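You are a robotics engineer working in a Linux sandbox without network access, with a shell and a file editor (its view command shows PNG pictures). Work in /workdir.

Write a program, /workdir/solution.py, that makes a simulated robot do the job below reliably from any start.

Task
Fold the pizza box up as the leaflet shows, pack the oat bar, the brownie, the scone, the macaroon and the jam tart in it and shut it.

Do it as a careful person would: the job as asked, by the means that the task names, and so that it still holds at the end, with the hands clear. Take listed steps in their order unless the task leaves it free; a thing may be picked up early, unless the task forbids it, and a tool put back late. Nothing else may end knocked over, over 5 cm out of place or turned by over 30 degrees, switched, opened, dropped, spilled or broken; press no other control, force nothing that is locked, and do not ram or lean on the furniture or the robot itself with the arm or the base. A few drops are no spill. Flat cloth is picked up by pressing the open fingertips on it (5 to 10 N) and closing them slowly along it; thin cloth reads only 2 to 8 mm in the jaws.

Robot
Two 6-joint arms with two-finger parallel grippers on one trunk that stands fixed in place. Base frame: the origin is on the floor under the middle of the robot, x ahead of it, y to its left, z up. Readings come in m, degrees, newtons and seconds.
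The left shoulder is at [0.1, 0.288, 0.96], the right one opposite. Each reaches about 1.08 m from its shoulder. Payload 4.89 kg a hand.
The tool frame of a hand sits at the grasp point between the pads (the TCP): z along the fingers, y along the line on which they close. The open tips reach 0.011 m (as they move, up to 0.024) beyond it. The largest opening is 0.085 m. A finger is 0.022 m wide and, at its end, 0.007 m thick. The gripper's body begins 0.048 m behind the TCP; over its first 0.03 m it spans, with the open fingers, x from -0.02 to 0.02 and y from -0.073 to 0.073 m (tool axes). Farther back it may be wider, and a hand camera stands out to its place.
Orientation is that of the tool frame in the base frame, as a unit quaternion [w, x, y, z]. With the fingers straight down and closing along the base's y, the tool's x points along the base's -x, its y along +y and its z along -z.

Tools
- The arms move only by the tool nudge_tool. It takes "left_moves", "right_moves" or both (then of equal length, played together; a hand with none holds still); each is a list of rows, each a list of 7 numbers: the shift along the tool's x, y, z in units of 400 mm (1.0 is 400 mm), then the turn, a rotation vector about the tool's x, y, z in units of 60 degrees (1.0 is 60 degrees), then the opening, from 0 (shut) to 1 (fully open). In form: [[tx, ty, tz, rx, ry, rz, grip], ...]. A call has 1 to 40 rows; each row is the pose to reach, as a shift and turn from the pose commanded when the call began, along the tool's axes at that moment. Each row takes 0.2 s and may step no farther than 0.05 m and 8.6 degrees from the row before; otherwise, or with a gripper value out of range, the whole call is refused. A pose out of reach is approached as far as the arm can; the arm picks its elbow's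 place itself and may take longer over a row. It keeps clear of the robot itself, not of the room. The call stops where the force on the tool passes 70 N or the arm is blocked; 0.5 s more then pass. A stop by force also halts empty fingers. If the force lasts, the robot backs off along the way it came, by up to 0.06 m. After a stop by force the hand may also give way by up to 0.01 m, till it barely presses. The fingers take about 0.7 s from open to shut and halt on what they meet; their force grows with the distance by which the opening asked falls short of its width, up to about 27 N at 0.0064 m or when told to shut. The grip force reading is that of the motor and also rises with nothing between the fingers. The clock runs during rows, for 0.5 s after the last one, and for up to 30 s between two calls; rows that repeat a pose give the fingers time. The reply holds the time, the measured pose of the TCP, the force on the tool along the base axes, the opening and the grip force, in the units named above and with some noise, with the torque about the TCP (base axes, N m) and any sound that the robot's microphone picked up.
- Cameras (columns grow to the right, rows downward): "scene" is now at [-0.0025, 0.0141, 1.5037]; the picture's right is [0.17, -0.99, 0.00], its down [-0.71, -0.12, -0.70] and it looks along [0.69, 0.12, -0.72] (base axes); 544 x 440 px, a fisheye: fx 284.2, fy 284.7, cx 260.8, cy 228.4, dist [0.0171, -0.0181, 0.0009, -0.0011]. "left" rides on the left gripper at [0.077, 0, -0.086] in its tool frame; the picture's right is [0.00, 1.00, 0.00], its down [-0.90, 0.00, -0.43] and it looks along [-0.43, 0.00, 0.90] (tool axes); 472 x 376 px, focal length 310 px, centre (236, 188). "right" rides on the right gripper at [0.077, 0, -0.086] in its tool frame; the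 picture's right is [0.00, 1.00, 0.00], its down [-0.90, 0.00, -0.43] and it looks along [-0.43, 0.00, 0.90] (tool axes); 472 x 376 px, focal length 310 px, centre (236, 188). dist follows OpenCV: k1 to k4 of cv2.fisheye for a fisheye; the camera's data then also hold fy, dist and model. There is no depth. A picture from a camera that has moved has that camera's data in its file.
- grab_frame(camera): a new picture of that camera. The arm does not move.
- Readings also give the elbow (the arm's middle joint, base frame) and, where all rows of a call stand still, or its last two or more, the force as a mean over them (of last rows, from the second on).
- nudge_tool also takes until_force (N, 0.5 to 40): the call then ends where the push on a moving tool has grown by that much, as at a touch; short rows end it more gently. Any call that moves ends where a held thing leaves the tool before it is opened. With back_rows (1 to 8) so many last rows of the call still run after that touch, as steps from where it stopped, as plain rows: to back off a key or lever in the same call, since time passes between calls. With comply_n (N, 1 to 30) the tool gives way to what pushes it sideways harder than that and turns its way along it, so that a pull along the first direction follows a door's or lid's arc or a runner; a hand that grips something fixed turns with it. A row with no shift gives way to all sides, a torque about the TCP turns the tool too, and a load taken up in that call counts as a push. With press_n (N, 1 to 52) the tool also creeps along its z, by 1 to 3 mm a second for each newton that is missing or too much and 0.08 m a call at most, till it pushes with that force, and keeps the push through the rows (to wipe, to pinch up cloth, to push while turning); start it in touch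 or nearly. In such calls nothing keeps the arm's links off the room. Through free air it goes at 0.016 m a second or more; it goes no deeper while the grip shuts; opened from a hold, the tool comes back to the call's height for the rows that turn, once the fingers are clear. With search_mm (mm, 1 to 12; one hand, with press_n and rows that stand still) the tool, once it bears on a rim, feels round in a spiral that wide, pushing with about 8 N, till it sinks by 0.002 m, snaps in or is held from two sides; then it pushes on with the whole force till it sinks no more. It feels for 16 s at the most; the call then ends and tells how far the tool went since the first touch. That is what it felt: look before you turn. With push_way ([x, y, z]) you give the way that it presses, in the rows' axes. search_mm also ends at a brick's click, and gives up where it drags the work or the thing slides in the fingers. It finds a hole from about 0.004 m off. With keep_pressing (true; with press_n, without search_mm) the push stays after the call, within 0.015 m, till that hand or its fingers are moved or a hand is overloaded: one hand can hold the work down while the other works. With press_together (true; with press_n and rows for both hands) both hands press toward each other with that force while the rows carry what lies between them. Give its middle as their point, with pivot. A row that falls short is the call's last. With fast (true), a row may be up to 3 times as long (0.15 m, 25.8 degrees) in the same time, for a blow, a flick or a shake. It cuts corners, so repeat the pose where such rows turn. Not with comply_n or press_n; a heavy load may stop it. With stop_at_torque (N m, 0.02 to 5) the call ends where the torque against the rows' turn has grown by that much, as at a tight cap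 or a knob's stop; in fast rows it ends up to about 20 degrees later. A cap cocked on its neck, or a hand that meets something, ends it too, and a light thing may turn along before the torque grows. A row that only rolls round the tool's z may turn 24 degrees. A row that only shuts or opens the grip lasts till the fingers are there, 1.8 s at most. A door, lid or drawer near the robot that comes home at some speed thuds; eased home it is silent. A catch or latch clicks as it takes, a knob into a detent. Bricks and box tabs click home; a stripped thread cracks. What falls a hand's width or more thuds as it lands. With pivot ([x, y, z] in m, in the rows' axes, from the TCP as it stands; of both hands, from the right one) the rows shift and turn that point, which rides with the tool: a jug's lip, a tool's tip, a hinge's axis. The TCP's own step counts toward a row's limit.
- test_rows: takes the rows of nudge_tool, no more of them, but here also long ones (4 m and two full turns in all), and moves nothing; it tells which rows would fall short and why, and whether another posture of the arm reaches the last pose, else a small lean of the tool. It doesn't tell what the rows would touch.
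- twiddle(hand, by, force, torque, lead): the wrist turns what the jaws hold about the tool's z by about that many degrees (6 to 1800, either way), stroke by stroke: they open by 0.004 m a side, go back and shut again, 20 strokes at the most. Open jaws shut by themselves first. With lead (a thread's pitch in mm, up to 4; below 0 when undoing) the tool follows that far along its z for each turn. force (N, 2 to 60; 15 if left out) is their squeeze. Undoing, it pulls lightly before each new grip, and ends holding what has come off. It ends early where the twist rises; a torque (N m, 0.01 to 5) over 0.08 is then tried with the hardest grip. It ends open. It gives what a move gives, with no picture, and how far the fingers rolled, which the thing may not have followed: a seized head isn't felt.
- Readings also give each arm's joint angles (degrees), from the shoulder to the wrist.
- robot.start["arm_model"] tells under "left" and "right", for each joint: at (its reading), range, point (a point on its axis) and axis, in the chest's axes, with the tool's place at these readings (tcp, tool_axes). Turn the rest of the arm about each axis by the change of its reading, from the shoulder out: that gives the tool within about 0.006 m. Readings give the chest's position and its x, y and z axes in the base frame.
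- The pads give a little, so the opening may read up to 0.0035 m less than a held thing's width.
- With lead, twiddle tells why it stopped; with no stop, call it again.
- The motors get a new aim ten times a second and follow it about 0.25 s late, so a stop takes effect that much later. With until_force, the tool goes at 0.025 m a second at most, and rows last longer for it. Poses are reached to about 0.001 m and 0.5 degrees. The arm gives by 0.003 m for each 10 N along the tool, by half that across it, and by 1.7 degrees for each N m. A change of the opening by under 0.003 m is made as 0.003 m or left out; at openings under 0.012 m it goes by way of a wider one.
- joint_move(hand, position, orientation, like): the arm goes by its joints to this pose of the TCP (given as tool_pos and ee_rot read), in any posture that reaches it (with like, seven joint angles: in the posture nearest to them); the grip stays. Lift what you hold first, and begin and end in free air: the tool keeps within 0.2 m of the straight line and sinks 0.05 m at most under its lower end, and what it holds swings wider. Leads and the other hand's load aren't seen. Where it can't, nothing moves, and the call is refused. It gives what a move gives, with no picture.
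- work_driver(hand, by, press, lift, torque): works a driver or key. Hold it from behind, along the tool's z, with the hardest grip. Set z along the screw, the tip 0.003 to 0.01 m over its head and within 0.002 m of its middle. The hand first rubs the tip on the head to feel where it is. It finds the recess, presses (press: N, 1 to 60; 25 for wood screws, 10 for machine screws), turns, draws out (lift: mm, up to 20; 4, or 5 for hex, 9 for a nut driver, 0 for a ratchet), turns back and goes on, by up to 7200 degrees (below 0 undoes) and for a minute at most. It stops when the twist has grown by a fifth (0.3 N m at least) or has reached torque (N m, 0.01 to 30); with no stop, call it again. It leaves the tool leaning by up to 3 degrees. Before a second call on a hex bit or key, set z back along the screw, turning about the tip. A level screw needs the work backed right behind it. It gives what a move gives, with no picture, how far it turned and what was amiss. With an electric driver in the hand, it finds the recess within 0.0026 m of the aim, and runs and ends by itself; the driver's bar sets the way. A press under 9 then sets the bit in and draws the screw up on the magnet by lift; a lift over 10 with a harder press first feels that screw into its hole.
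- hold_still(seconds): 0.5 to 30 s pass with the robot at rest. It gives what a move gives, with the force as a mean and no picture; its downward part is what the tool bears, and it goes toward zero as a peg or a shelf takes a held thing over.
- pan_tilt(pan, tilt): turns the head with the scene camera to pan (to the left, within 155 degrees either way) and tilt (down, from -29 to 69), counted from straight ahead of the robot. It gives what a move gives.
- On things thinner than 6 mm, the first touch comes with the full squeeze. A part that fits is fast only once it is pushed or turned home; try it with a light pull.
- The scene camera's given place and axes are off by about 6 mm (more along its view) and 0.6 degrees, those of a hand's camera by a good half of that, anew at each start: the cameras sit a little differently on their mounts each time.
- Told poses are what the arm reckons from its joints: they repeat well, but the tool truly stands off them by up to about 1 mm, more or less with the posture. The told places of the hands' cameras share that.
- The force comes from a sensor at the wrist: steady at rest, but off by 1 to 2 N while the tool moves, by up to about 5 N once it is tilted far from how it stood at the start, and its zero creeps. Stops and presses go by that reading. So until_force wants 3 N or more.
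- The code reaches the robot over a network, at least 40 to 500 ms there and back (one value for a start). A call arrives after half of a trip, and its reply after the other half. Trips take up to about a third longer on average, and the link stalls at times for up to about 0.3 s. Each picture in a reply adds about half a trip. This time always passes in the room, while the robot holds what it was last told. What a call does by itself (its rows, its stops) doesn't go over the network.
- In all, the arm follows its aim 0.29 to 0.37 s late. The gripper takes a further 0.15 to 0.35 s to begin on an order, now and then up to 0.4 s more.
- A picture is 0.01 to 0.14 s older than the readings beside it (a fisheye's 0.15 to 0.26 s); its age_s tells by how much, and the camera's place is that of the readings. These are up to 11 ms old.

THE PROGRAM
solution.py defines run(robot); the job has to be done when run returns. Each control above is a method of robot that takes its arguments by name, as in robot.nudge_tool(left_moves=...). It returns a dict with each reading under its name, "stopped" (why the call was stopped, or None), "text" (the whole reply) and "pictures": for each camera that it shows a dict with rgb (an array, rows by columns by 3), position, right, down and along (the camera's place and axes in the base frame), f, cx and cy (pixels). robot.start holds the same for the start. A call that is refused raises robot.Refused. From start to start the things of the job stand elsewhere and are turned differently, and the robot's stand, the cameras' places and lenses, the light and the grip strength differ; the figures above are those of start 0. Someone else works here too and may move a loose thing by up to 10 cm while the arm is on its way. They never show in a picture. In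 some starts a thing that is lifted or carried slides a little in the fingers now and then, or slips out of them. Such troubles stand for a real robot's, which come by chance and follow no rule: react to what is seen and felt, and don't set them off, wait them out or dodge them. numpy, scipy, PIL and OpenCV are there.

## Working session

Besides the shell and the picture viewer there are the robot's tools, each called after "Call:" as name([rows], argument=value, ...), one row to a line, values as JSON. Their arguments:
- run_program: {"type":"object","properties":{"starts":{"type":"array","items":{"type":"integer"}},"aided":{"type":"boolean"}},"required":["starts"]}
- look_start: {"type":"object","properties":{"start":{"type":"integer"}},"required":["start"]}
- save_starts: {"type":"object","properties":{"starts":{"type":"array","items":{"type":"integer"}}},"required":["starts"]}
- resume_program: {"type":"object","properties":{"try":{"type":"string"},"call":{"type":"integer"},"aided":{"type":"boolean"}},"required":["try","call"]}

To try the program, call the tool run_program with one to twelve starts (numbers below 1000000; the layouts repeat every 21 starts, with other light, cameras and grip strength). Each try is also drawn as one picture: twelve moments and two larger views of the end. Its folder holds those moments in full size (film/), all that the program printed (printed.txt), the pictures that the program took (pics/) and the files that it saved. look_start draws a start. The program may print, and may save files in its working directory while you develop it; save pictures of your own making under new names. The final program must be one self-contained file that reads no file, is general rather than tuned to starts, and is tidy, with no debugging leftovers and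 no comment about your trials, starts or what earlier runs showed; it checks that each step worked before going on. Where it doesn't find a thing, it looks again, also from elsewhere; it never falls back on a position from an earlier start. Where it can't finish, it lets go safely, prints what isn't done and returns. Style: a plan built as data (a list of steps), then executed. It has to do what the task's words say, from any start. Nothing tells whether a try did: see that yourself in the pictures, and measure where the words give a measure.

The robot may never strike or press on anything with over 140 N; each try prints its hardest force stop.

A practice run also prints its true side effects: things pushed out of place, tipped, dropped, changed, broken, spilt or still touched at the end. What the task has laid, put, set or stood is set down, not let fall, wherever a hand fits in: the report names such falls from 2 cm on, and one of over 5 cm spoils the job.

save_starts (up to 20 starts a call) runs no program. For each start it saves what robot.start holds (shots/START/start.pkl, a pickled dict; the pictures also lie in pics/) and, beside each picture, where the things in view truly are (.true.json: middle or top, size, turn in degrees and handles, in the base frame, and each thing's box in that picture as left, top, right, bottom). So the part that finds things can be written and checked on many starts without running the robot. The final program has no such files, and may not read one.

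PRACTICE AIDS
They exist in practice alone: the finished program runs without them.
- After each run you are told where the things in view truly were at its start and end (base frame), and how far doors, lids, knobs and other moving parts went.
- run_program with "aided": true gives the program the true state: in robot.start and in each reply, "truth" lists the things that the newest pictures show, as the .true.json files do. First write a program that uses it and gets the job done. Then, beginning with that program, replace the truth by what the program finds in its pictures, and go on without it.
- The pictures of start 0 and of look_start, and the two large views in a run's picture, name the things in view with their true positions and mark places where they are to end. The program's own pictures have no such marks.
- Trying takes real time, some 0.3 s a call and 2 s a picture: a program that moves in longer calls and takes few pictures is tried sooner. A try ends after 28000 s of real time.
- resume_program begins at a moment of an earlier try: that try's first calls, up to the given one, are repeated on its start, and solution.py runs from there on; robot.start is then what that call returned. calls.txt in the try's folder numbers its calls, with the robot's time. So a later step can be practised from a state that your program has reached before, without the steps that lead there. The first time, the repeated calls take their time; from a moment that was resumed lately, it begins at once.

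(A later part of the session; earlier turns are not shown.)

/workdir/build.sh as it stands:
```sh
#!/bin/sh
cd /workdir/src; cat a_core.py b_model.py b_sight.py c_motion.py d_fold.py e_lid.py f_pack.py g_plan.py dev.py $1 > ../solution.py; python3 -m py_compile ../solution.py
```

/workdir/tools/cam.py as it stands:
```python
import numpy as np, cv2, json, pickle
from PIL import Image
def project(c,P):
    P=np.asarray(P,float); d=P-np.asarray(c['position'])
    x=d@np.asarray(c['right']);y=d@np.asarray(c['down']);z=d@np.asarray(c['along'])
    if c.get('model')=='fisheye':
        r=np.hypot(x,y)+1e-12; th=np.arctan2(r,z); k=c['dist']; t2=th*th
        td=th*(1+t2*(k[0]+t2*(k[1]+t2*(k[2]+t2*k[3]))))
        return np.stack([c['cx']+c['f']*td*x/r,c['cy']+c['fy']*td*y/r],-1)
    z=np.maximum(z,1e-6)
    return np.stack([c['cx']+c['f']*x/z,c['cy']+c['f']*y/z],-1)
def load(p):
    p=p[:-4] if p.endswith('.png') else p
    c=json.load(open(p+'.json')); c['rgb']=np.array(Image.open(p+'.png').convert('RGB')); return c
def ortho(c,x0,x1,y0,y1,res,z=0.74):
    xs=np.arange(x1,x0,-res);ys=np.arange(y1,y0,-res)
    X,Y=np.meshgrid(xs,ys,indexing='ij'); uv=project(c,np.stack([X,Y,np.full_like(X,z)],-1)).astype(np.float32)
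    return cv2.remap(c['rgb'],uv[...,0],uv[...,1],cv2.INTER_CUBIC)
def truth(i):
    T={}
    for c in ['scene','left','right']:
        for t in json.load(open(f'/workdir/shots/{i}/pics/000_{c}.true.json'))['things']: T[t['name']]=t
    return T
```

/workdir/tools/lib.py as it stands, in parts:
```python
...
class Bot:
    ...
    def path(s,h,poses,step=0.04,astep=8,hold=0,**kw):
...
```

```bash
cd /workdir && cat src/e_lid.py src/f_pack.py src/g_plan.py
```

```text
# ---------------------------------------------------------------- moving the carton and working its lid

def slide(cell, name, depth, nose, middle):
    """Pinch an upright wall and slide the carton square to the table, its base's middle this far from the edge.
    It goes to the place midway between the arms, plus middle, as far as nose keeps it off the board."""
    rig, table = cell.rig, cell.table
    cell.let_go()
    cell.look()
    start = cell.carton
    centre, R, half, _ = cell.fixtures["board"]
    board = table.local(centre + (grid(np.zeros(3), X, (1, 1), 0.05) * half) @ R.T).reshape(-1, 3)
    room = board[board[:, 0] < depth + 0.2, 1].min(initial=table.length) - nose
    along = min(room, middle - (table.corner + depth * table.inward)[1] / table.R[1, 1])
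    yaw = start.yaw + math.degrees(math.atan2(table.inward @ start.y, table.inward @ start.x))

    def way_by(aside):
        stops = [start.centre, table.corner + table.R @ (depth, min(along, table.local(start.centre)[1]) - aside, 0),
                 table.corner + table.R @ (depth, along, 0)]
        turned = [start.placed(stops[0] + (stops[1] - stops[0]) * t, start.yaw + (yaw - start.yaw) * t)
                  for t in np.linspace(0, 1, 5)]
        return turned + [start.placed(stops[2], yaw)]

    def board_gap(carton):
        return block_gap(np.c_[mark_places(carton, MARKS)[0], np.zeros(len(MARKS))], [cell.fixtures["board"]])

    way = max((way_by(aside) for aside in (0, 0.02, 0.04, 0.06)), key=lambda way: min(0.015, *map(board_gap, way[1:])))

    def pinch(carton, along, lean, flip):
        point, sideways, away, face = carton.plate(name)
        R = axes(-swing(away, sideways, lean)[0], flip * sideways)
        point = point + along * sideways + 0.03 * away + (0.0035 if name == "front wall" else 0) * face
        return Pose(point - R[:, 2] * tip_depth(0), R)

    def stroke(_, along, lean, flip):
        grasps = [pinch(carton, along, lean, flip) for carton in way]
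        return 0.0002 * abs(lean) + 0.05 * abs(along), [grasps[0].shifted(0.06 * Z).opened(0.5), grasps[0].opened(0.5),
                                                         *grasps, grasps[-1].shifted(0.06 * Z).opened(0.4)]

    hand, _, _, poses = cell.alone(stroke, [(0, -0.04, 0.04), (0, -15, 15, -30, 30), FLIPS])
    cell.glance(hand)
    if rig.move(hand, poses[1:2], step=0.005, until_force=5):
        raise Failed(f"the fingers came down on the {name}")
    rig.grip(hand, 0)
    if not 0.001 < rig.width(hand) < 0.012:
        raise Failed(f"the {name} is not between the fingers")
    rig.move(hand, poses[2:-1], step=0.012)
    rig.grip(hand, 0.4)
    rig.move(hand, poses[-1:], step=0.025)
    cell.carton = way[-1]
    cell.look()
    if abs(table.local(cell.carton.centre)[0] - depth) > 0.008 or abs(cell.carton.yaw - yaw) > 3:
        raise Failed("the carton did not come along")


def lid_state(total):
    return {"back wall": min(total, 90), "lid": max(total - 90, 0)}


def raise_lid(cell, spots, seconds):
    """Reach under the lid where it overhangs the table and swing it up with the back wall."""
    rig = cell.rig
    width = 0.087 if cell.carton.angles["near wing"] > 45 else 0.117

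    def under(carton, R, total):
        point, _, away, face = carton.folded(lid_state(total)).plate("lid")
        tips = point + 0.03 * away - carton.x * width - face * CARD / 2 + R[:, 2] * 0.012
        across = unit(cross(away, R[:, 2]))
        across *= np.sign(across @ face)
        return Pose(tips - across * tip_reach(R, across) - R[:, 2] * tip_depth(0), R)

    def stroke(carton, veer, lean, roll):
        z = leaning(turn(Z, veer) @ -carton.x, lean)
        arc = [under(carton, axes(z, turn(z, roll) @ Z), total) for total in (0, 25, 50, 75, 90)]
        beside = arc[0].shifted(-0.008 * Z - 0.035 * carton.x)
        cost = 0.0001 * abs(veer) + 0.0003 * abs(lean - 58) + 0.003 * (roll % 180 > 0)
        return cost, [beside.shifted(0.09 * Z), beside, arc[0].shifted(-0.008 * Z), *arc, arc[2].shifted(-0.05 * carton.x)]

    hand, _, poses = cell.together(stroke, [(0, -20, 20, -35, 35, 50), (48, 56, 65), (0, 90, 180, 270)], spots,
                                   with_children("back wall"), [lid_state(total) for total in (50, 75, 92)])
    arc = [under(cell.carton, poses[0].R, total) for total in np.arange(0, 91, 5)]
    rig.move(hand, poses[1:3], step=0.015, dwell=1)
    idle = rig.force(hand)
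    rig.move(hand, arc, dwell=1)
    borne = np.linalg.norm(rig.force(hand) - idle)
    note("raised", hand, borne)
    probe(cell)
    rig.wait(seconds)
    rig.move(hand, [*arc[:7:-1], arc[8].shifted(-0.05 * cell.carton.x)])
    cell.rise(hand)
    cell.carton = cell.carton.folded({"back wall": 38 if borne > 1.5 else 0})
    cell.look(focus=(0, -0.08), watch={"back wall": (38, 31, 45, 24, 52, 12, 0)})
    if cell.carton.angles["back wall"] < 18:
        raise Failed("the back wall did not stay up")


def lay_lid(cell, spots):
    """Lay the lid back on the table, which backs it while its wings and flap are folded."""
    begin = cell.carton.angles["back wall"] + 12

    def stroke(carton, x, sideways, flip):
        R, cost = finger_axes(-carton.y, 0, sideways, flip)
        poses = []
        for total in np.linspace(begin, 0, 8):
            point, _, away, face = carton.folded(lid_state(total)).plate("lid")
            touch = point + 0.02 * away + x * carton.x + face * CARD / 2 + 0.011 * carton.y
            poses.append(Pose(touch - carton.x * (R[:, 2] @ carton.x) * tip_depth(0) + Z * tip_reach(R, -Z), R))
        return cost + 0.02 * abs(x), [poses[0].shifted(0.04 * Z), *poses]

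    hand, _, poses = cell.together(stroke, [(0, 0.04), (0, -15, 15), FLIPS], spots, with_children("back wall"),
                                   [lid_state(begin - 12)])
    cell.rig.move(hand, poses[1:], step=0.01)
    cell.rig.wait(4)
    note("laid", hand, cell.rig.force(hand))
    cell.rise(hand)
    cell.carton = cell.carton.folded({"back wall": 0})
    cell.look(focus=(0, -0.12), watch={"back wall": (6, 13, 24, 38)})
    if cell.carton.angles["back wall"] > 12:
        raise Failed("the lid did not stay down")
    cell.carton = cell.carton.folded({"back wall": 0})


def swing_lid(cell):
    """One hand bears on the front wall and guides the flap, the other swings the lid over from behind its crease."""
    rig = cell.rig
    cell.look(focus=(0, -0.02), watch={"back wall": (31, 45, 52)})
    carton = cell.carton
    begin = carton.angles["back wall"] + carton.angles["lid"] - 8

    def behind(veer, x, flip, total):
        point, _, away, face = carton.folded(lid_state(total)).plate("lid")
        toward = turn(Z, veer) @ -carton.y
        R = axes(leaning(toward, np.interp(total, (60, 150), (66, 30))), flip * toward)
        corners = tip_corners(R)
        p = point + 0.05 * away - face * CARD / 2 - corners[np.argmax(corners @ face)]
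        return Pose(p + carton.x * (x - (p + R[:, 2] * tip_depth(0) - carton.centre) @ carton.x), R)

    def push(_, veer, x, flip):
        arc = [behind(veer, x, flip, total) for total in np.linspace(begin, 180, 6)]
        return 0.0001 * abs(veer) + 0.05 * abs(x), [arc[0].shifted(-0.04 * carton.y), *arc]

    def guide(_, x, sideways, flip):
        z = unit(leaning(carton.y, 26) + carton.x * math.tan(math.radians(sideways)))
        R = axes(z, flip * carton.y)
        pose = Pose(carton.at(x, 0.098, 0.053) - 0.002 * flip * R[:, 0] - z * tip_depth(0) + Z * 0.007 * abs(R[2, 1]), R)
        return 0.0002 * abs(sideways) + 0.05 * abs(x), [pose.shifted(0.05 * Z), pose]

    passed = [block for total in (140, 155, 168) for block in carton.folded(lid_state(total)).blocks([*FRONT, "flap"])]
    pushes = cell.rank(cell.options(push, [(0, -20, 20, -35, 35, -50), (0, -0.04, 0.04), FLIPS]), [])
    guides = cell.rank(cell.options(guide, [(0, -0.04, 0.04), (0, 15, -15, 28), FLIPS]), passed)
    pairs = [(a[0] + b[0] + 1.5 * min(ball_gap(a[2], b[2]), ROOMY), a[1], b[1], b[2])
             for a, b in itertools.product(pushes, guides) if a[1].hand != b[1].hand and ball_gap(a[2], b[2]) > 0.005]
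    if not pairs:
        raise Failed("the hands cannot both get at the lid")
    _, pusher, hood, body = max(pairs, key=lambda pair: pair[0])
    cell.make_way(hood.hand, body)
    cell.travel(hood.hand, hood.poses[0])
    cell.glance(hood.hand)
    rig.move(hood.hand, [hood.poses[1].shifted(0.003 * Z)], step=0.02)
    rig.press(hood.hand, 22, keep_pressing=True)
    note("hood", hood.hand, rig.place(hood.hand) - hood.poses[1].p)
    if abs(rig.place(hood.hand)[2] - hood.poses[1].p[2] + 0.002) > 0.004:
        raise Failed("the guiding hand missed the front wall")
    way = cell.route(pusher.hand, pusher.poses[0])
    if way is None:
        raise Failed("there is no free way to the lid")
    rig.move(pusher.hand, way)
    rig.settle(pusher.hand)
    rig.move(pusher.hand, [behind(*pusher.choice, total) for total in np.arange(172, begin, -3)[::-1]], dwell=1)
    note("swung", rig.force(pusher.hand))
    probe(cell)
    aim = rig.aim[hood.hand]
    rig.move(hood.hand, [aim.shifted(0.01 * (Z + carton.y)), aim.shifted(0.05 * (Z + carton.y))], step=0.01)
    rig.move(pusher.hand, [behind(*pusher.choice, total) for total in (175, 178, 181)], dwell=1)
    probe(cell)
    rig.wait(9)
    rig.shift(pusher.hand, 0.06 * Z, step=0.015)
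    cell.carton = carton.folded({"back wall": 90, "lid": 90, "near wing": 88, "far wing": 88})


def shut_lid(cell):
    swing_lid(cell)
    cell.look(watch={"lid": (82, 72, 60, 50)}, slant=40)
    if cell.carton.angles["lid"] < 85:
        raise Failed("the lid did not stay shut")


def clear_hands(cell):
    for hand in HANDS:
        if not cell.park(hand, height=cell.top + 0.3):
            raise Failed(f"the {hand} hand has no free way back")


# ---------------------------------------------------------------- packing

class Kind(NamedTuple):
    size: tuple      # length, width between the fingers, height
    turns: int       # it can be gripped from every so many degrees
    slot: tuple      # its place on the box's base
    heading: int     # how its length is turned there, so that the fingers have room beside it


PASTRIES = {
    "oat bar": Kind((0.066, 0.036, 0.02), 180, (0.0, -0.056), 0),
    "brownie": Kind((0.046, 0.046, 0.024), 90, (0.002, -0.006), 90),
    "scone": Kind((0.05, 0.05, 0.025), 30, (-0.053, 0.003), 0),
    "macaroon": Kind((0.044, 0.044, 0.026), 30, (0.055, 0.003), 0),
    "jam tart": Kind((0.049, 0.049, 0.02), 30, (0.0, 0.051), 90),
}
BOARD = 0.01


class Pastry(NamedTuple):
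    foot: np.ndarray
    yaw: float


def pastry_block(name, pastry):
    length, width, height = PASTRIES[name].size
    centre = pastry.foot + height / 2 * Z
    if PASTRIES[name].turns < 90:
        return Block(centre, np.eye(3), np.zeros(3), width / 2)
    return Block(centre, turn(Z, pastry.yaw), np.array([length, width, height]) / 2)


def spot_pastries(cell, hand):
    """Bring the pastries' places up to date from where a hand is. Returns those that it sees."""
    view = cell.view(hand)
    found = find_pastries(view, cell.carton)
    cell.pastries = {name: pastry for name, pastry in cell.pastries.items() if not view.sees(pastry.foot[None])[0]} | found
    return found


def seek(cell, name):
    """Look for a pastry where it was last, then on the board, in the box and all along the table."""
    table = cell.table
    places = [cell.pastries[name].foot] if name in cell.pastries else []
    places += [cell.fixtures["board"].centre, cell.carton.centre]
    places += [table.corner + table.R @ (depth, along, 0) for along in np.arange(table.length - 0.18, 0.3, -0.2)
               for depth in (0.12, 0.3)]
    for place in places:
        for _, option, body in cell.viewpoints(HANDS, np.array([*place[:2], cell.top + 0.02]), 0.3)[:1]:
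            cell.make_way(option.hand, body)
            cell.travel(option.hand, option.poses[0])
            if name in spot_pastries(cell, option.hand):
                return cell.pastries[name]
    raise Failed(f"the {name} was not found")


def squeeze(rig, hand, width):
    """Shut the fingers a little further each time until they bear lightly. Returns the opening."""
    for opening in np.arange(width + 0.002, width - 0.012, -0.001) / STROKE:
        rig.move(hand, [rig.aim[hand].opened(opening + 0.0045 / STROKE), rig.aim[hand].opened(opening)], dwell=2)
        say("squeeze", round(opening * STROKE, 4), rig.width(hand), rig.reading[hand + "_finger_force"])
        if rig.reading[hand + "_finger_force"] > 2:
            return opening
    raise Failed("there is nothing between the fingers")


def transfer(cell, name, pastry, roll, lean, flip, unwind, detour):
    """The cost and the poses of taking a pastry to its slot: above it, round it, the carry, in the slot, above that."""
    kind, carton = PASTRIES[name], cell.carton
    grip, slot = kind.size[1] / STROKE, carton.at(*kind.slot, CARD)
    x = swing(X, Y, pastry.yaw + roll)[0]
    R = axes(leaning(x, lean), x)
    tips = -R[:, 2] * tip_depth(grip) - 0.006 * math.tan(math.radians(lean)) * x
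    offset = tips * [1, 1, 0] + (0.002 + tip_reach(R, -Z, grip)) * Z
    spin = (carton.yaw + kind.heading + 90 - 90 * flip - pastry.yaw - roll + 180) % 360 - 180
    spin -= unwind * 360 * np.sign(spin)
    stops = np.array([pastry.foot, pastry.foot + detour * level(slot - pastry.foot), slot])
    stops[:, 2] = cell.top + 0.068
    carry = []
    for t in np.linspace(0, 1, 7):
        turned = turn(Z, spin * max(1.5 * t - 0.5, 0) if detour else spin * t)
        foot = np.array([np.interp(t, (0, 1 / 3 if detour else 0, 1), column) for column in stops.T])
        carry.append(Pose(foot + turned @ offset, turned @ R, grip))
    take = Pose(pastry.foot + offset, R, min(1.0, grip + 0.018 / STROKE))
    put = Pose(slot + turned @ offset, turned @ R, grip + 0.007 / STROKE)
    cost = 0.0002 * abs(lean) + 0.00001 * abs(spin) + 0.01 * detour
    return cost, [take.shifted(0.08 * Z), take, *carry, put, put.shifted(0.085 * Z)]


def set_down(rig, hand, pose, opening):
    """Lower what is held into a pose, open the fingers and lift them out."""
    holding = rig.aim[hand].grip
    rig.move(hand, [pose.shifted(0.03 * Z).opened(holding)], step=0.015, carrying=True)
    rig.move(hand, [pose.opened(holding)], step=0.003, until_force=5, carrying=True)
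    note("down", rig.place(hand) - pose.p, rig.force(hand))
    rig.grip(hand, opening, dwell=2)
    rig.shift(hand, 0.09 * Z, step=0.02)


def move_pastry(cell, name):
    rig, kind, pastry = cell.rig, PASTRIES[name], cell.pastries[name]
    others = [pastry_block(other, found) for other, found in cell.pastries.items() if other != name]
    choices = [range(0, 360, kind.turns), (0, -12, 12, -24, 24, -34, 34), FLIPS, (0, 1), (0, 0.15)]
    hand, choice, _, _ = cell.alone(lambda _, *choice: transfer(cell, name, pastry, *choice), choices,
                                    cell.carton.blocks() + others, without=["board"])
    note("pack", name, hand, choice)
    near = spot_pastries(cell, hand).get(name)
    if near is None or np.linalg.norm(near.foot - pastry.foot) > 0.012 or abs(twist(kind, near.yaw - pastry.yaw)) > 12:
        raise Failed(f"the {name} is not where it was")
    above, take, *carry, put, _ = transfer(cell, name, Pastry(near.foot, pastry.yaw + twist(kind, near.yaw - pastry.yaw)),
                                           *choice)[1]
    rig.move(hand, [above, take.shifted(0.034 * Z)], step=0.02)
    if rig.move(hand, [take], step=0.002, until_force=3.5):
        raise Failed(f"the fingers came down on the {name}")
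    holding = squeeze(rig, hand, kind.size[1])
    carry = [pose.opened(holding) for pose in carry]
    try:
        rig.move(hand, carry, step=0.02, carrying=True)
        note("carried", rig.width(hand), rig.reading[hand + "_finger_force"])
        probe(cell, hand)
        if rig.reading[hand + "_finger_force"] < 0.8:
            raise Slipped("it is not in the fingers")
        try:
            cell.glance("scene")
        except Failed:
            rig.move(hand, carry[::-1], step=0.02, carrying=True)
            set_down(rig, hand, take, take.grip)
            raise
        set_down(rig, hand, put, put.grip)
    except Slipped:
        rig.trail[hand].clear()
        raise
    finally:
        cell.pastries[name] = Pastry(np.array([*rig.place(hand)[:2], cell.top]), 0.0)


def twist(kind, degrees):
    """A turn of a pastry, less what leaves its shape the same."""
    return (degrees + kind.turns / 2) % kind.turns - kind.turns / 2 if kind.turns >= 90 else 0.0


def in_slot(carton, name, pastry):
    kind = PASTRIES[name]
    return (np.linalg.norm((pastry.foot - carton.at(*kind.slot))[:2]) < 0.007
            and abs(twist(kind, pastry.yaw - carton.yaw - kind.heading)) < 12)


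def pack(cell, name):
    head_view(cell, cell.carton.centre)
    for _ in range(3):
        pastry = seek(cell, name)
        if in_slot(cell.carton, name, pastry):
            return
        move_pastry(cell, name)
        cell.look()
    raise Failed(f"the {name} does not come to lie in its place")


# ---------------------------------------------------------------- the plan

class Step(NamedTuple):
    says: str
    action: object
    arguments: tuple = ()


AT_EDGE = 0.058     # from the table's edge to the base's middle while the lid has to overhang
BASE = [(0, 0), (0, 0.025), (0, -0.025), (0.02, 0.045), (0.02, -0.045), (-0.02, 0.045), (-0.02, -0.045)]
BASE_BACK = [(0, -0.02), (0, -0.04), (0.025, -0.035), (-0.02, -0.035), (0, 0)]
BASE_FRONT = [(0, 0.02), (0, 0.04), (0.025, 0.035), (-0.02, 0.035), (0, 0)]
LID = [(0, -0.23), (0.02, -0.23), (0, -0.19), (-0.02, -0.2), (0, -0.27)]

PLAN = [
    Step("find the blank", survey),
    Step("fold the near side up", fold_up, ("near side", (-0.05, 0, 0.05, -0.07), [(0.02, 0.02), (0.04, 0), *BASE], 141)),
    Step("draw the blank to the table's edge", slide, ("near side", AT_EDGE, 0.265, 0.04)),
    Step("fold the far side up", fold_up, ("far side", (0.05, 0, -0.05), [(-0.018, -0.02), (-0.018, 0.02), *BASE], 141)),
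    Step("fold the far front ear in", fold_ear, ("far front ear", BASE_BACK, 147)),
    Step("fold the near front ear in", fold_ear, ("near front ear", BASE_BACK, 147)),
    Step("fold the near back ear in", fold_ear, ("near back ear", BASE_FRONT, 153)),
    Step("fold the far back ear in", fold_ear, ("far back ear", BASE_FRONT, 153)),
    Step("stand the front wall up", raise_front, (BASE_BACK,)),
    Step("roll the front wall over its ears and lock it", roll_wall, (BASE_BACK,)),
    Step("bring the lid within reach of both hands", slide, ("front wall", AT_EDGE, 0.18, 0.13)),
    Step("fold the back wall up", raise_lid, (BASE_FRONT, 1)),
    Step("lay the lid on the table", lay_lid, (BASE_FRONT,)),
    Step("fold the near wing up", fold_up, ("near wing", (0.012, 0.05, -0.025), LID, 146)),
    Step("fold the far wing up", fold_up, ("far wing", (-0.012, -0.05, 0.025), LID, 146)),
    Step("fold the flap up", fold_up, ("flap", (0, 0.025), LID, 155)),
    Step("raise the lid", raise_lid, (BASE_FRONT, 9)),
    Step("push the box fully onto the table", slide, ("front wall", 0.11, 0.17, 0.13)),
    *(Step(f"pack the {name}", pack, (name,)) for name in PASTRIES),
    Step("shut the lid", shut_lid),
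    Step("take the hands away", clear_hands),
]
ATTEMPTS = 5


def withdraw(cell):
    """Take both hands out of whatever they are at, the holding one last."""
    for hand in sorted(HANDS, key=lambda hand: hand == cell.holder) if cell.table else ():
        try:
            if hand == cell.holder:
                cell.let_go()
            cell.rig.back_out(hand, cell.top + CLEAR)
        except Failed as trouble:
            print(f"while backing out, {trouble}")


def carry_out(cell, step):
    for attempt in range(ATTEMPTS):
        cell.doubt = 0.003 * attempt
        try:
            if attempt and step.action is not survey:
                find_again(cell)
            step.action(cell, *step.arguments)
            return True
        except (Failed, cell.rig.robot.Refused) as trouble:
            print(f"{step.says}: {trouble}")
            if isinstance(trouble, Blocked):
                cell.widen()
            withdraw(cell)
    return False


def run(robot):
    cell = Cell(robot)
    for done, step in enumerate(PLAN):
        if not carry_out(cell, step):
            print("Not done:", "; ".join(rest.says for rest in PLAN[done:]))
            return
    print("The box is folded, packed and shut.")
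```

```bash
cd /workdir && cat src/dev.py; cat tools/m2.py tools/mock.py tools/resume.py tools/lg.py; ls tools runs | head -100
```

```text
# ---- development aids
NAMES={n:'pizza box '+n.replace('near wing','right lid wing').replace('far wing','left lid wing').replace('near','right').replace('far','left').replace('flap','lid flap') for n in PANELS if n!='base'}
SHORT={n:''.join(w[0] for w in n.split()) for n in NAMES}; SHORT.update({'far wing':'fwg','near wing':'nwg','flap':'flap','lid':'lid'})
SEEN={}; LOG=[]; TRUTH={}
def note(*a): print('   ',*[np.round(x,4) if isinstance(x,(np.ndarray,float)) else x for x in a])
def say(*a): TRACE.append(' '.join(map(str,a)))
def truth_of(cell,r):
    T={t['name']:t for t in r.get('truth',[])}; TRUTH.update(T)
    ch={SHORT[n]:round(T[k]['now']) for n,k in NAMES.items() if k in T and abs(T[k]['now']-SEEN.get(n,0))>1.5}
    SEEN.update({n:T[k]['now'] for n,k in NAMES.items() if k in T and SHORT[n] in ch})
    if ch: say('     true',ch)
    return T
def true_pose(T):
    M={'pizza box':('centre',0,0),'pizza box right side':('pivot',-0.0915,0),'pizza box left side':('pivot',0.0915,0),'pizza box front wall':('pivot',0,0.0965),'pizza box back wall':('pivot',0,-0.0965)}
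    A=np.array([v[1:] for k,v in M.items() if k in T]); B=np.array([T[k][v[0]][:2] for k,v in M.items() if k in T])
    if len(A)<2: return None
    a,b=A-A.mean(0),B-B.mean(0); psi=math.degrees(math.atan2((a[:,0]*b[:,1]-a[:,1]*b[:,0]).sum(),(a*b).sum()))
    return B.mean(0)-turn(Z,psi)[:2,:2]@A.mean(0),psi
def probe(cell,cam=None):
    if cam: cell.view(cam)
def _view(self,camera):
    r=self.rig.robot.grab_frame(camera=camera); self.T=truth_of(self,r)
    v=View(camera,r['pictures'][camera],np.vstack([self.body(h) for h in HANDS]),self.mounts[camera])
    LOG.append(dict(camera=camera,picture=r['pictures'][camera],arms=v.arms,mount=self.mounts[camera].copy(),truth=self.T,step=STEP[0],t=self.rig.reading.get('t'),
                    carton=self.carton and (self.carton.centre,self.carton.yaw,dict(self.carton.angles)),table=self.table and tuple(self.table),fixtures={k:tuple(b) for k,b in self.fixtures.items()},
                    pastries={k:tuple(b) for k,b in self.pastries.items()},aim={h:tuple(p) for h,p in self.rig.aim.items()}))
    return v
Cell.view=_view
def error(cell):
    tp=true_pose(getattr(cell,'T',{}))
    return '' if tp is None else 'err %s %.1f'%(((cell.carton.centre[:2]-tp[0])*1000).round(1),cell.carton.yaw-tp[1])
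_fit=Cell.fit
def fit_logged(self,view,watch):
    c=self.carton; ok=_fit(self,view,watch); LOG[-1]['watch']=watch
    (say if ok else print)('     look',len(LOG)-1,view.name,'ok' if ok else 'BAD','moved',((self.carton.centre-c.centre)*1000).round(1)[:2],error(self),{SHORT[n]:round(self.carton.angles[n]) for n in watch} or '')
    return ok
Cell.fit=fit_logged
STEP=['']; SNAPS={}; TRACE=[]; COUNT=[0]; RESUME=None; ONLY=None
class Proxy:
    def __init__(s,robot): s._r=robot; s.start=dict(robot.start); s.Refused=robot.Refused
    def __getattr__(s,name):
        def call(**k):
            import inspect
            r=getattr(s._r,name)(**k); COUNT[0]+=1
            h=[h for h in HANDS if h+'_moves' in k]; f=lambda v,n=4:np.round(np.array(v,float),n).tolist()
            who='<'.join(x.function for x in inspect.stack(0)[1:6] if x.function not in('move','shift','carry_out','run'))
            line=f"{COUNT[0]} {r.get('t','')} {name if not h else h[0]} {who}"
            if h:
                h=h[0]; o={a:b for a,b in k.items() if 'moves' not in a and a!='push_way'}
                line+=f" n{len(k[h+'_moves'])} {o or ''} p{f(r[h+'_tool_pos'])} F{f(r[h+'_force'],1)} w{r[h+'_gripper_width']} g{r[h+'_finger_force']} oF{f(r[OTHER[h]+'_force'],0)} {r['stopped'] or ''} {[l for l in r['text'].splitlines() if l.startswith('heard') or 'short' in l or 'reach' in l] or ''}"
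            TRACE.append(line); return r
        return call
def snapshot(cell):
    d={k:v for k,v in cell.__dict__.items() if k not in('rig','T','carton','table','fixtures','pastries')}
    d.update(carton=cell.carton and (cell.carton.centre,cell.carton.yaw,dict(cell.carton.angles)),table=cell.table and tuple(cell.table),fixtures={k:tuple(b) for k,b in cell.fixtures.items()},pastries={k:tuple(b) for k,b in cell.pastries.items()},aim={h:tuple(p) for h,p in cell.rig.aim.items()},call=COUNT[0])
    import copy; return copy.deepcopy(d)
def restore(cell,d):
    d=dict(d); COUNT[0]=d.pop('call'); aim=d.pop('aim',None); d.pop('step',None)
    if aim: cell.rig.aim={h:Pose(*p) for h,p in aim.items()}
    d.update(carton=Carton(*d['carton']),table=Table(*d['table']),fixtures={k:Block(*b) for k,b in d['fixtures'].items()},pastries={k:Pastry(*b) for k,b in d['pastries'].items()})
    cell.__dict__.update(d)
_carry_out=carry_out
def carry_out(cell,step):
    global RESUME
    if RESUME:
        if step.says!=RESUME['step']: return True
        restore(cell,RESUME); RESUME=None
    if STEP[0] and STEP[0]==ONLY: SNAPS[step.says]=snapshot(cell); raise SystemExit
    SNAPS[step.says]=snapshot(cell); TRACE.append('== '+step.says)
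    STEP[0]=step.says; print('T%.0f'%cell.rig.reading.get('t',0),'c%d'%COUNT[0],step.says); ok=_carry_out(cell,step)
    if step.action is survey and ok:
        print('    ',error(cell),'top %.4f'%cell.top,'table',cell.table.corner[:2].round(3),round(cell.table.length,3),round(cell.table.depth,3))
    return ok
_run=run
def run(robot):
    import pickle
    robot=Proxy(robot)
    if RESUME: robot.start['pictures']={h:dict(rgb=np.zeros((376,472,3),np.uint8),**RESUME['lens'][h]) for h in HANDS}
    lens={h:{k:v for k,v in robot.start['pictures'][h].items() if k!='rgb'} for h in HANDS}
    try: _run(robot)
    except SystemExit: pass
    finally:
        with open('log.pkl','wb') as f: pickle.dump(LOG,f)
        with open('snaps.pkl','wb') as f: pickle.dump({k:{**v,'lens':lens} for k,v in SNAPS.items()},f)
        with open('trace.txt','w') as f: f.write('\n'.join(TRACE)+'\n')
def find_pastries(view,carton):
    return {n:Pastry(np.array([*t['centre'][:2],t['foot_top_z'][0]]),t['yaw']) for n,t in LOG[-1]['truth'].items() if n in PASTRIES}
"""Kinematic dry run of the whole plan: real scene picture for the room, perfect looks."""
import sys; sys.path.insert(0,'/workdir/tools')
from mock import *
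from cam import truth
import io,contextlib
def go(i,verbose):
    S=load(); X,Y,Z=np.eye(3); r=Mock(i); T=truth(i); S.TRUTH.update(T)
    arms0=np.vstack([S.balls(h,S.Rig(r).aim[h]) for h in S.HANDS]); scene=S.View('scene',r.start['pictures']['scene'],arms0,np.zeros(6))
    b=T['pizza box']; true=S.Carton([*b['centre'][:2],0.74],(b['yaw'])%360-180)
    S.head_view=lambda cell,p:scene; S.search_carton=lambda *a:(0.2,true)
    S.fit_carton=lambda c,*a,**k:(c,[]); S.Cell.view=lambda s,c:None; S.note=lambda *a:None
    ft=S.find_table
    def table(v,c):
        t=ft(v,c); L=max(t.length,1.18) if i%21 in(3,16,17,19,14) else t.length
        if i%21==3: return S.Table(t.corner+t.R[:,1]*(t.length+0.1-1.1),t.inward,1.1,t.depth)
        return t._replace(length=L)
    S.find_table=table; S.feel_table=(lambda f:lambda c:(f(c),0.74)[1])(S.feel_table)
    counts=[]
    def fit(s,view,watch):
        h=s.last; v=s.foresee(h,s.rig.aim[h]); a,b=s.telling(s.carton,v,S.contour(s.carton,v)); counts.append((int(a.sum()),int(b.sum()))); return True
    S.Cell.fit=fit; S.Cell.glance=lambda s,h:None
    tr=S.Cell.travel
    def travel(s,h,g): s.last=h; tr(s,h,g)
    S.Cell.travel=travel
    P={n:S.Pastry(np.array([*T[n]['centre'][:2],0.75]),T[n]['yaw']) for n in S.PASTRIES}
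    def spot(cell,h): cell.pastries=dict(P); return P
    S.spot_pastries=spot; S.probe=lambda *a:None; mp=S.move_pastry
    def move_pastry(cell,n): mp(cell,n); k=S.PASTRIES[n]; P[n]=S.Pastry(cell.carton.at(*k.slot,0.003),cell.carton.yaw+k.heading)
    S.move_pastry=move_pastry
    nudge=r.nudge_tool
    def nud(until_force=None,**k):
        rows=k.get('left_moves') or k.get('right_moves'); h='left' if 'left_moves' in k else 'right'
        fn=[f.function for f in __import__('inspect').stack(0)[1:5]]
        touch=until_force and ('lift_edge' in fn or 'feel_table' in fn) and 'together' not in fn and 'hold' not in fn
        z0=r.P[h][0].copy(); out=nudge(until_force=until_force if touch else None,**k)
        if not k.get('press_n'):
            f=np.array([0,0,0.])
            if fn[0]=='move' and fn[1] in ('along_arc','push_over','raise_front','raise_lid') and not touch and (fn[1]!='raise_lid' or len(rows)>15): f=np.array([0,0,9.])
            r.f[h]=list(f); out=r.read(out['stopped'])
        elif k['press_n']>=50: out['text']='heard: click, click'
        elif k['press_n']==22: r.P[h][0]=r.P[h][0]-0.005*Z; out=r.read()
        if 'roll_wall' in fn: out[h+'_gripper_width']=0.0092
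        out[h+'_finger_force']=3
        return out
    r.nudge_tool=nud
    info=[]; team=S.Cell.team
    def team2(s,*a):
        o,hold,body=team(s,*a); sw=np.vstack(S.sweep(o.hand,o.poses)); info.append(f"{o.hand[0]}{o.choice}{'H' if hold else 'k'}{S.ball_gap(sw,body)*1000:.0f}"); return o,hold,body
    S.Cell.team=team2; alone=S.Cell.alone
    def alone2(s,st,ch,blocks=(),without=()):
        o=alone(s,st,ch,blocks,without); g=min(s.room_gap(b,blocks,without) for b in S.sweep(o.hand,o.poses)); info.append(f"{o.hand[0]}{o.choice}g{g*1000:.0f}"); return o
    S.Cell.alone=alone2
    cell=S.Cell(r); t0=time.time()
    for st in S.PLAN:
        t1=time.time(); info.clear(); n=len(counts)
        try: st.action(cell,*st.arguments)
        except S.Failed as e: print(i,'FAILED',st.says,e,info); return
        if verbose: print(f"T{r.t:.0f} cpu{time.time()-t1:.1f}",st.says,*info,counts[n:])
    print(i,'ok sim',round(r.t),'calls',r.n,'cpu',round(time.time()-t0),'looks',len(counts),'weakest',sorted(counts,key=min)[:3])
for a in sys.argv[1:]: go(int(a.rstrip('v')),a.endswith('v'))
import numpy as np, pickle, sys, time, importlib.util
from scipy.spatial.transform import Rotation as Rot
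def load():
    sp=importlib.util.spec_from_file_location('sol','/workdir/solution.py'); m=importlib.util.module_from_spec(sp); sp.loader.exec_module(m); return m
class Mock:
    class Refused(Exception): pass
    def __init__(s,start=10,poses=None):
        s.start=pickle.load(open(f'/workdir/shots/{start}/start.pkl','rb')); s.t=0; s.n=0; s.P={}; s.f={'left':[0,0,0],'right':[0,0,0]}
        for h in('left','right'):
            w,x,y,z=s.start[h+'_ee_rot']; s.P[h]=[np.array(s.start[h+'_tool_pos']),Rot.from_quat([x,y,z,w]).as_matrix(),1.0]
        if poses:
            s.P.update({h:list(v) for h,v in poses.items()}); s.start={**s.start,**s.read()}
    def read(s,stopped=None):
        r={'t':s.t,'stopped':stopped,'text':'','pictures':{}}; s.n+=1
        for h,(p,R,g) in s.P.items():
            x,y,z,w=Rot.from_matrix(R).as_quat(); r.update({h+'_tool_pos':list(p),h+'_ee_rot':[w,x,y,z],h+'_force':s.f[h],h+'_moment':[0,0,0],h+'_gripper_width':max(g*0.085,0.003),h+'_finger_force':0,h+'_joint angles':[0]*7})
        return r
    def nudge_tool(s,left_moves=None,right_moves=None,until_force=None,press_n=None,**kw):
        for h,rows in(('left',left_moves),('right',right_moves)):
            if not rows: continue
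            assert len(rows)<=40; p0,R0,_=s.P[h]; p,R=p0,R0
            for r in rows[:max(1,len(rows)//2)] if until_force else rows:
                q=p0+R0@np.array(r[:3])*0.4; Q=R0@Rot.from_rotvec(np.array(r[3:6])*60,degrees=True).as_matrix()
                assert np.linalg.norm(q-p)<0.05 and Rot.from_matrix(R.T@Q).magnitude()<np.radians(8.6) and 0<=r[6]<=1,(r,np.linalg.norm(q-p))
                p,R=q,Q; s.t+=0.2
            s.P[h]=[p,R,r[6]]; s.f[h]=[0,0,press_n or 0]
        s.t+=0.8; return s.read('touch' if until_force else None)
    def hold_still(s,seconds): s.t+=seconds; return s.read()
    def grab_frame(s,camera): return s.read()
    def pan_tilt(s,**k): return s.read()
"""resume.py RUN 'step prefix' ['last step prefix'] [extra.py]: builds solution.py that goes on from that step."""
import sys,os,pickle,base64,subprocess
sys.path.insert(0,'/workdir/tools'); os.chdir('/workdir'); subprocess.run('./build.sh')
from lg import *
run,pre=sys.argv[1:3]; last=sys.argv[3] if len(sys.argv)>3 else ''
name=lambda p:[s.says for s in S.PLAN if s.says.startswith(p)][0]
f=f'runs/{run}/snaps.pkl'
if os.path.exists(f):
    d=[v for k,v in pickle.load(open(f,'rb')).items() if k.startswith(pre)][0]
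else:
    L=log(run); k=[i for i,e in enumerate(L) if e['step'].startswith(pre)][0]; e=L[k]
    calls=[l.split() for l in open(f'runs/{run}/calls.txt')]; grabs=[int(c[0]) for c in calls if c[-1]=='grab_frame']
    d=dict(carton=e['carton'],table=e['table'],fixtures=e['fixtures'],pastries=e['pastries'],mounts={x['camera']:x['mount'] for x in L},call=grabs[k-1]-1 if k>8 else 26,
           lens={x['camera']:{a:b for a,b in x['picture'].items() if a!='rgb'} for x in L})
d['step']=name(os.environ.get('AS',pre))
open('src/res.py','w').write(f"import pickle,base64\nRESUME=pickle.loads(base64.b64decode({base64.b64encode(pickle.dumps(d))!r}))\nONLY={last and name(last)!r}\n"+(open(sys.argv[4]).read() if len(sys.argv)>4 else ''))
subprocess.run(['./build.sh','res.py']); print('try',run,'call',d['call'])
import sys,pickle,numpy as np
sys.path.insert(0,'/workdir/tools')
from mock import load
S=load()
def log(run): return pickle.load(open(f'/workdir/runs/{run}/log.pkl','rb'))
runs:
002_start1
004_start10
005_start18
006_start10
007_start10
008_start10
009_start10
010_start10
011_start10
012_start10
013_start10
014_start10
015_start10
016_start10
017_start10
018_start10
019_start10
020_start10
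021_start10
022_start10
023_start10
024_start10
025_start10
026_start10
027_start10
028_start10
029_start10
030_start10
031_start10
032_start10
033_start10
034_start0
034_start10
034_start20
035_start20
036_start20
037_start20
038_start10
039_start10
040_start10

tools:
all.sh
base.py
cam.py
e1.py
kin.py
lg.py
lib.py
m1.py
m2.py
mock.py
mont.py
ortho1.py
resume.py
sum.py
v1.py
```

```bash
cd /workdir && ./build.sh && (python3 tools/m2.py 3v 14v > /tmp/a.txt 2>&1 & python3 tools/m2.py 8v 16v > /tmp/b.txt 2>&1; wait; cut -c1-220 /tmp/a.txt /tmp/b.txt)
```

```text
T53 cpu0.5 find the blank r(0, 0, 1)g48 []
T121 cpu1.7 fold the near side up l(-0.05, 0, 0, 1)H28 l(-0.05, 15, 0, 1)k16 [(39, 85), (49, 61), (33, 98)]
T153 cpu0.4 draw the blank to the table's edge l(0, 0, 1)g60 [(44, 110), (32, 59)]
T216 cpu1.4 fold the far side up r(0.05, 0, 0, 1)H22 r(-0.05, 0, 0, 1)k19 [(31, 59), (30, 59), (23, 141)]
T266 cpu0.3 fold the far front ear in r(1,)H22 [(23, 141)]
T321 cpu0.5 fold the near front ear in l(-1,)H32 [(21, 62)]
T372 cpu0.5 fold the near back ear in r(-1,)H27 [(20, 119)]
T405 cpu0.3 fold the far back ear in r(1,)k13 [(9, 56)]
T470 cpu1.1 stand the front wall up l(0, 0, 0, 1)H130 l(22, 0, 1)k40 [(26, 60), (21, 60)]
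T535 cpu0.8 roll the front wall over its ears and lock it r(0.04, 12, 1)H28 [(24, 57)]
T556 cpu0.4 bring the lid within reach of both hands l(0, 0, 1)g65 [(49, 61), (43, 51)]
T590 cpu1.1 fold the back wall up r(-20, 56, 0)H105 [(11, 96), (11, 72)]
T606 cpu0.7 lay the lid on the table r(0, 0, 1)k72 [(26, 61)]
T684 cpu1.5 fold the near wing up l(0.012, 0, 0, 1)H25 l(0.012, 15, 0, 1)k27 [(14, 63), (14, 63), (14, 63)]
T757 cpu1.0 fold the far wing up r(-0.012, 0, 0, 1)H20 r(-0.05, 0, 0, -1)k19 [(30, 72), (30, 72), (19, 79)]
T819 cpu1.2 fold the flap up r(0, -8, 0, 1)k35 r(0.025, -12, 0, 1)H24 [(21, 81), (36, 81)]
T862 cpu1.0 raise the lid r(-20, 56, 0)H82 [(10, 62), (4, 63)]
T887 cpu0.4 push the box fully onto the table r(0, 0, 1)g54 [(35, 95), (44, 133)]
T919 cpu0.3 pack the oat bar r(0, 0, -1, 0, 0)g11 [(44, 133)]
T952 cpu0.3 pack the brownie r(270, -24, -1, 0, 0.15)g17 [(55, 61)]
T977 cpu1.0 pack the scone r(150, 0, 1, 0, 0)g10 [(50, 69)]
T1010 cpu0.7 pack the macaroon r(90, 12, -1, 0, 0)g11 [(44, 133)]
T1042 cpu0.5 pack the jam tart r(180, 24, -1, 0, 0)g9 [(55, 61)]
3 FAILED shut the lid the hands cannot both get at the lid []
T48 cpu0.5 find the blank r(0, 0, 1)g48 []
T122 cpu1.1 fold the near side up l(-0.07, 5, 0, 1)H23 l(-0.05, 28, 0, 1)H44 [(51, 79), (40, 69), (26, 70)]
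T147 cpu0.3 draw the blank to the table's edge r(-0.04, 0, 1)g59 [(41, 70), (31, 60)]
T255 cpu1.4 fold the far side up r(0.05, 0, 0, 1)H24 r(0.05, 0, 15, 1)k46 [(26, 49), (31, 54), (20, 53)]
T280 cpu0.1 fold the far front ear in r(1,)k26 []
T336 cpu0.4 fold the near front ear in l(-1,)H33 [(23, 63)]
14 FAILED fold the near back ear in the hands cannot both get at it []
T59 cpu0.6 find the blank l(0, 0, 1)g48 []
T149 cpu2.2 fold the near side up l(-0.05, 0, 0, 1)H25 l(-0.05, 0, 0, 1)H28 [(40, 74), (38, 56), (32, 83)]
T180 cpu0.4 draw the blank to the table's edge l(0, 0, 1)g61 [(38, 110), (32, 56)]
T244 cpu1.9 fold the far side up l(0.05, 0, 0, 1)H69 l(0.05, 0, 0, 1)k34 [(34, 66), (32, 65), (28, 72)]
T269 cpu0.2 fold the far front ear in l(1,)k21 []
T304 cpu0.5 fold the near front ear in l(-1,)k23 [(30, 78)]
T356 cpu0.5 fold the near back ear in r(-1,)H29 [(20, 117)]
T391 cpu0.4 fold the far back ear in r(1,)k12 [(16, 48)]
T472 cpu1.1 stand the front wall up l(0, 0, 0, 1)H52 l(22, 0, 1)H33 [(23, 103), (25, 75)]
T516 cpu0.9 roll the front wall over its ears and lock it l(-0.02, -12, -1)k25 [(38, 79)]
T539 cpu0.4 bring the lid within reach of both hands l(0, 0, 1)g65 [(43, 55), (52, 53)]
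T573 cpu1.1 fold the back wall up r(0, 56, 0)H130 [(14, 52), (8, 65)]
T588 cpu0.9 lay the lid on the table r(0, 0, 1)k72 [(27, 65)]
T654 cpu1.9 fold the near wing up r(0.012, 0, 0, 1)H39 r(0.05, 0, 0, 1)k25 [(41, 44), (41, 44), (48, 64)]
T726 cpu1.4 fold the far wing up r(-0.05, 0, 0, -1)k25 r(-0.05, 0, 0, -1)H20 [(52, 70), (46, 82)]
T787 cpu1.6 fold the flap up r(0, 0, 0, 1)k51 r(0, 0, 0, 1)H21 [(38, 98), (44, 98)]
T832 cpu1.1 raise the lid r(0, 56, 0)H109 [(11, 68), (22, 65)]
T851 cpu0.3 push the box fully onto the table l(0, 0, 1)g65 [(39, 54), (54, 61)]
8 FAILED pack the oat bar it is out of reach []
T54 cpu0.5 find the blank r(0, 0, 1)g48 []
T125 cpu1.4 fold the near side up l(-0.05, 0, 0, 1)H23 l(-0.07, 15, 0, 1)k20 [(35, 53), (45, 70), (28, 61)]
T160 cpu0.4 draw the blank to the table's edge l(0, 0, 1)g59 [(44, 92), (31, 61)]
T223 cpu1.3 fold the far side up r(0.05, 0, 0, 1)H23 r(-0.05, 0, 0, 1)k18 [(31, 60), (30, 60), (23, 142)]
T273 cpu0.3 fold the far front ear in r(1,)H20 [(23, 142)]
T328 cpu0.5 fold the near front ear in l(-1,)H31 [(21, 62)]
T379 cpu0.5 fold the near back ear in r(-1,)H28 [(19, 119)]
T412 cpu0.3 fold the far back ear in r(1,)k12 [(8, 56)]
T478 cpu1.1 stand the front wall up l(0, 0, 0, 1)H130 l(22, 0, 1)k40 [(25, 60), (20, 60)]
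T543 cpu0.8 roll the front wall over its ears and lock it r(0.04, 12, 1)H26 [(24, 57)]
T564 cpu0.3 bring the lid within reach of both hands l(0, 0, 1)g65 [(59, 64), (43, 51)]
T598 cpu1.0 fold the back wall up r(-20, 56, 0)H106 [(10, 98), (7, 56)]
T613 cpu0.6 lay the lid on the table r(0, 0, 1)k72 [(29, 61)]
T688 cpu1.4 fold the near wing up l(0.012, 0, 0, 1)H24 l(0.012, 15, 0, 1)k20 [(11, 64), (11, 64), (33, 38)]
T766 cpu1.0 fold the far wing up r(-0.05, 0, 0, -1)H37 r(-0.05, 0, 0, -1)k19 [(37, 70), (37, 70), (28, 79)]
T822 cpu1.2 fold the flap up r(0, 0, 0, 1)k51 r(0, 15, 0, 1)k29 [(23, 79), (38, 79)]
T862 cpu1.0 raise the lid r(-20, 56, 0)H83 [(9, 62), (4, 63)]
T888 cpu0.3 push the box fully onto the table r(0, 0, 1)g57 [(35, 99), (45, 133)]
T920 cpu0.3 pack the oat bar r(0, 12, 1, 0, 0)g9 [(48, 63)]
16 FAILED pack the brownie it is out of reach []
```

```bash
cd /workdir && cat tools/cam.py tools/mont.py; python3 - <<'E'
import sys; sys.path.insert(0,'tools')
from cam import truth
import numpy as np
for i in range(21):
    T=truth(i); b=T['pizza box']
    print(i,'box',np.round(b['centre'][:2],2),round(b['yaw']), 'board',[ (np.round(t['centre'][:2],2).tolist(),round(t['yaw'])) for n,t in T.items() if 'board' in n], [(n[:3],np.round(T[n]['centre'][:2],2).tolist(),round(T[n]['yaw'])) for n in ('oat bar','brownie') if n in T])
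E
```

```text
import numpy as np, cv2, json, pickle
from PIL import Image
def project(c,P):
    P=np.asarray(P,float); d=P-np.asarray(c['position'])
    x=d@np.asarray(c['right']);y=d@np.asarray(c['down']);z=d@np.asarray(c['along'])
    if c.get('model')=='fisheye':
        r=np.hypot(x,y)+1e-12; th=np.arctan2(r,z); k=c['dist']; t2=th*th
        td=th*(1+t2*(k[0]+t2*(k[1]+t2*(k[2]+t2*k[3]))))
        return np.stack([c['cx']+c['f']*td*x/r,c['cy']+c['fy']*td*y/r],-1)
    z=np.maximum(z,1e-6)
    return np.stack([c['cx']+c['f']*x/z,c['cy']+c['f']*y/z],-1)
def load(p):
    p=p[:-4] if p.endswith('.png') else p
    c=json.load(open(p+'.json')); c['rgb']=np.array(Image.open(p+'.png').convert('RGB')); return c
def ortho(c,x0,x1,y0,y1,res,z=0.74):
    xs=np.arange(x1,x0,-res);ys=np.arange(y1,y0,-res)
    X,Y=np.meshgrid(xs,ys,indexing='ij'); uv=project(c,np.stack([X,Y,np.full_like(X,z)],-1)).astype(np.float32)
    return cv2.remap(c['rgb'],uv[...,0],uv[...,1],cv2.INTER_CUBIC)
def truth(i):
    T={}
    for c in ['scene','left','right']:
        for t in json.load(open(f'/workdir/shots/{i}/pics/000_{c}.true.json'))['things']: T[t['name']]=t
    return T
import sys
from PIL import Image, ImageDraw
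def mont(files,out,cols=3,scale=1.0,flip=False):
    ims=[]
    for f in files:
        im=Image.open(f).convert('RGB')
        if flip and 'scene' not in f and 'film' not in f: im=im.rotate(180)
        im=im.resize((int(im.width*scale),int(im.height*scale)),Image.LANCZOS)
        ImageDraw.Draw(im).text((3,3),f.split('/')[-1][:-4],fill=(255,255,0))
        ims.append(im)
    w=max(i.width for i in ims);h=max(i.height for i in ims)
    W=Image.new('RGB',(w*cols,h*((len(ims)+cols-1)//cols)))
    for k,im in enumerate(ims): W.paste(im,(w*(k%cols),h*(k//cols)))
    W.save(out)
if __name__=='__main__':
    mont(sys.argv[5:],sys.argv[1],int(sys.argv[2]),float(sys.argv[3]),sys.argv[4]=='1')
0 box [0.76 0.06] -173 board [] [('oat', [0.97, 0.45], -38), ('bro', [0.89, 0.5], -118)]
1 box [0.71 0.07] -179 board [] [('oat', [0.87, 0.45], -17), ('bro', [0.77, 0.47], -97)]
2 box [0.77 0.08] 171 board [] [('oat', [0.86, 0.36], -158), ('bro', [0.95, 0.4], 122)]
3 box [ 0.63 -0.38] 150 board [] [('oat', [0.93, -0.17], -137), ('bro', [1.0, -0.1], 143)]
4 box [0.79 0.  ] 173 board [] [('oat', [0.84, 0.47], 79), ('bro', [0.83, 0.37], -1)]
5 box [0.78 0.04] -175 board [] [('oat', [0.77, 0.46], 128), ('bro', [0.84, 0.39], 48)]
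6 box [0.77 0.06] 178 board [([0.86, 0.47], 128)] [('oat', [0.85, 0.41], -146), ('bro', [0.93, 0.47], 134)]
7 box [0.72 0.02] 174 board [] [('oat', [0.87, 0.43], -29), ('bro', [0.78, 0.47], -109)]
8 box [0.75 0.09] -174 board [([0.86, 0.45], -42)] [('oat', [0.87, 0.52], 44), ('bro', [0.8, 0.44], -36)]
9 box [0.78 0.02] 168 board [] [('oat', [0.84, 0.45], 59), ('bro', [0.8, 0.36], -21)]
10 box [0.76 0.  ] -180 board [([0.81, 0.41], -104)] [('oat', [0.87, 0.44], -18), ('bro', [0.77, 0.46], -98)]
11 box [ 0.83 -0.02] 155 board [([0.87, 0.39], -144)] [('oat', [0.94, 0.37], -58), ('bro', [0.88, 0.45], -138)]
12 box [0.72 0.06] -165 board [([0.76, 0.39], 110)] [('oat', [0.73, 0.33], -164), ('bro', [0.82, 0.37], 116)]
13 box [0.73 0.08] 179 board [] [('oat', [0.82, 0.5], -34), ('bro', [0.74, 0.54], -114)]
14 box [ 0.57 -0.53] 137 board [] [('oat', [0.81, -0.2], 67), ('bro', [0.77, -0.29], -13)]
15 box [0.76 0.1 ] 179 board [] [('oat', [0.93, 0.44], 0), ('bro', [0.83, 0.43], -80)]
16 box [ 0.71 -0.38] 134 board [] [('oat', [0.96, -0.18], -125), ('bro', [1.01, -0.1], 155)]
17 box [0.75 0.06] -179 board [] [('oat', [0.9, 0.37], -138), ('bro', [0.97, 0.45], 142)]
18 box [0.77 0.01] 179 board [] [('oat', [0.88, 0.53], 84), ('bro', [0.88, 0.43], 4)]
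19 box [0.76 0.05] -173 board [] [('oat', [0.88, 0.52], 41), ('bro', [0.82, 0.44], -39)]
20 box [ 0.63 -0.38] 142 board [] [('oat', [0.86, -0.18], 149), ('bro', [0.95, -0.23], 69)]
```

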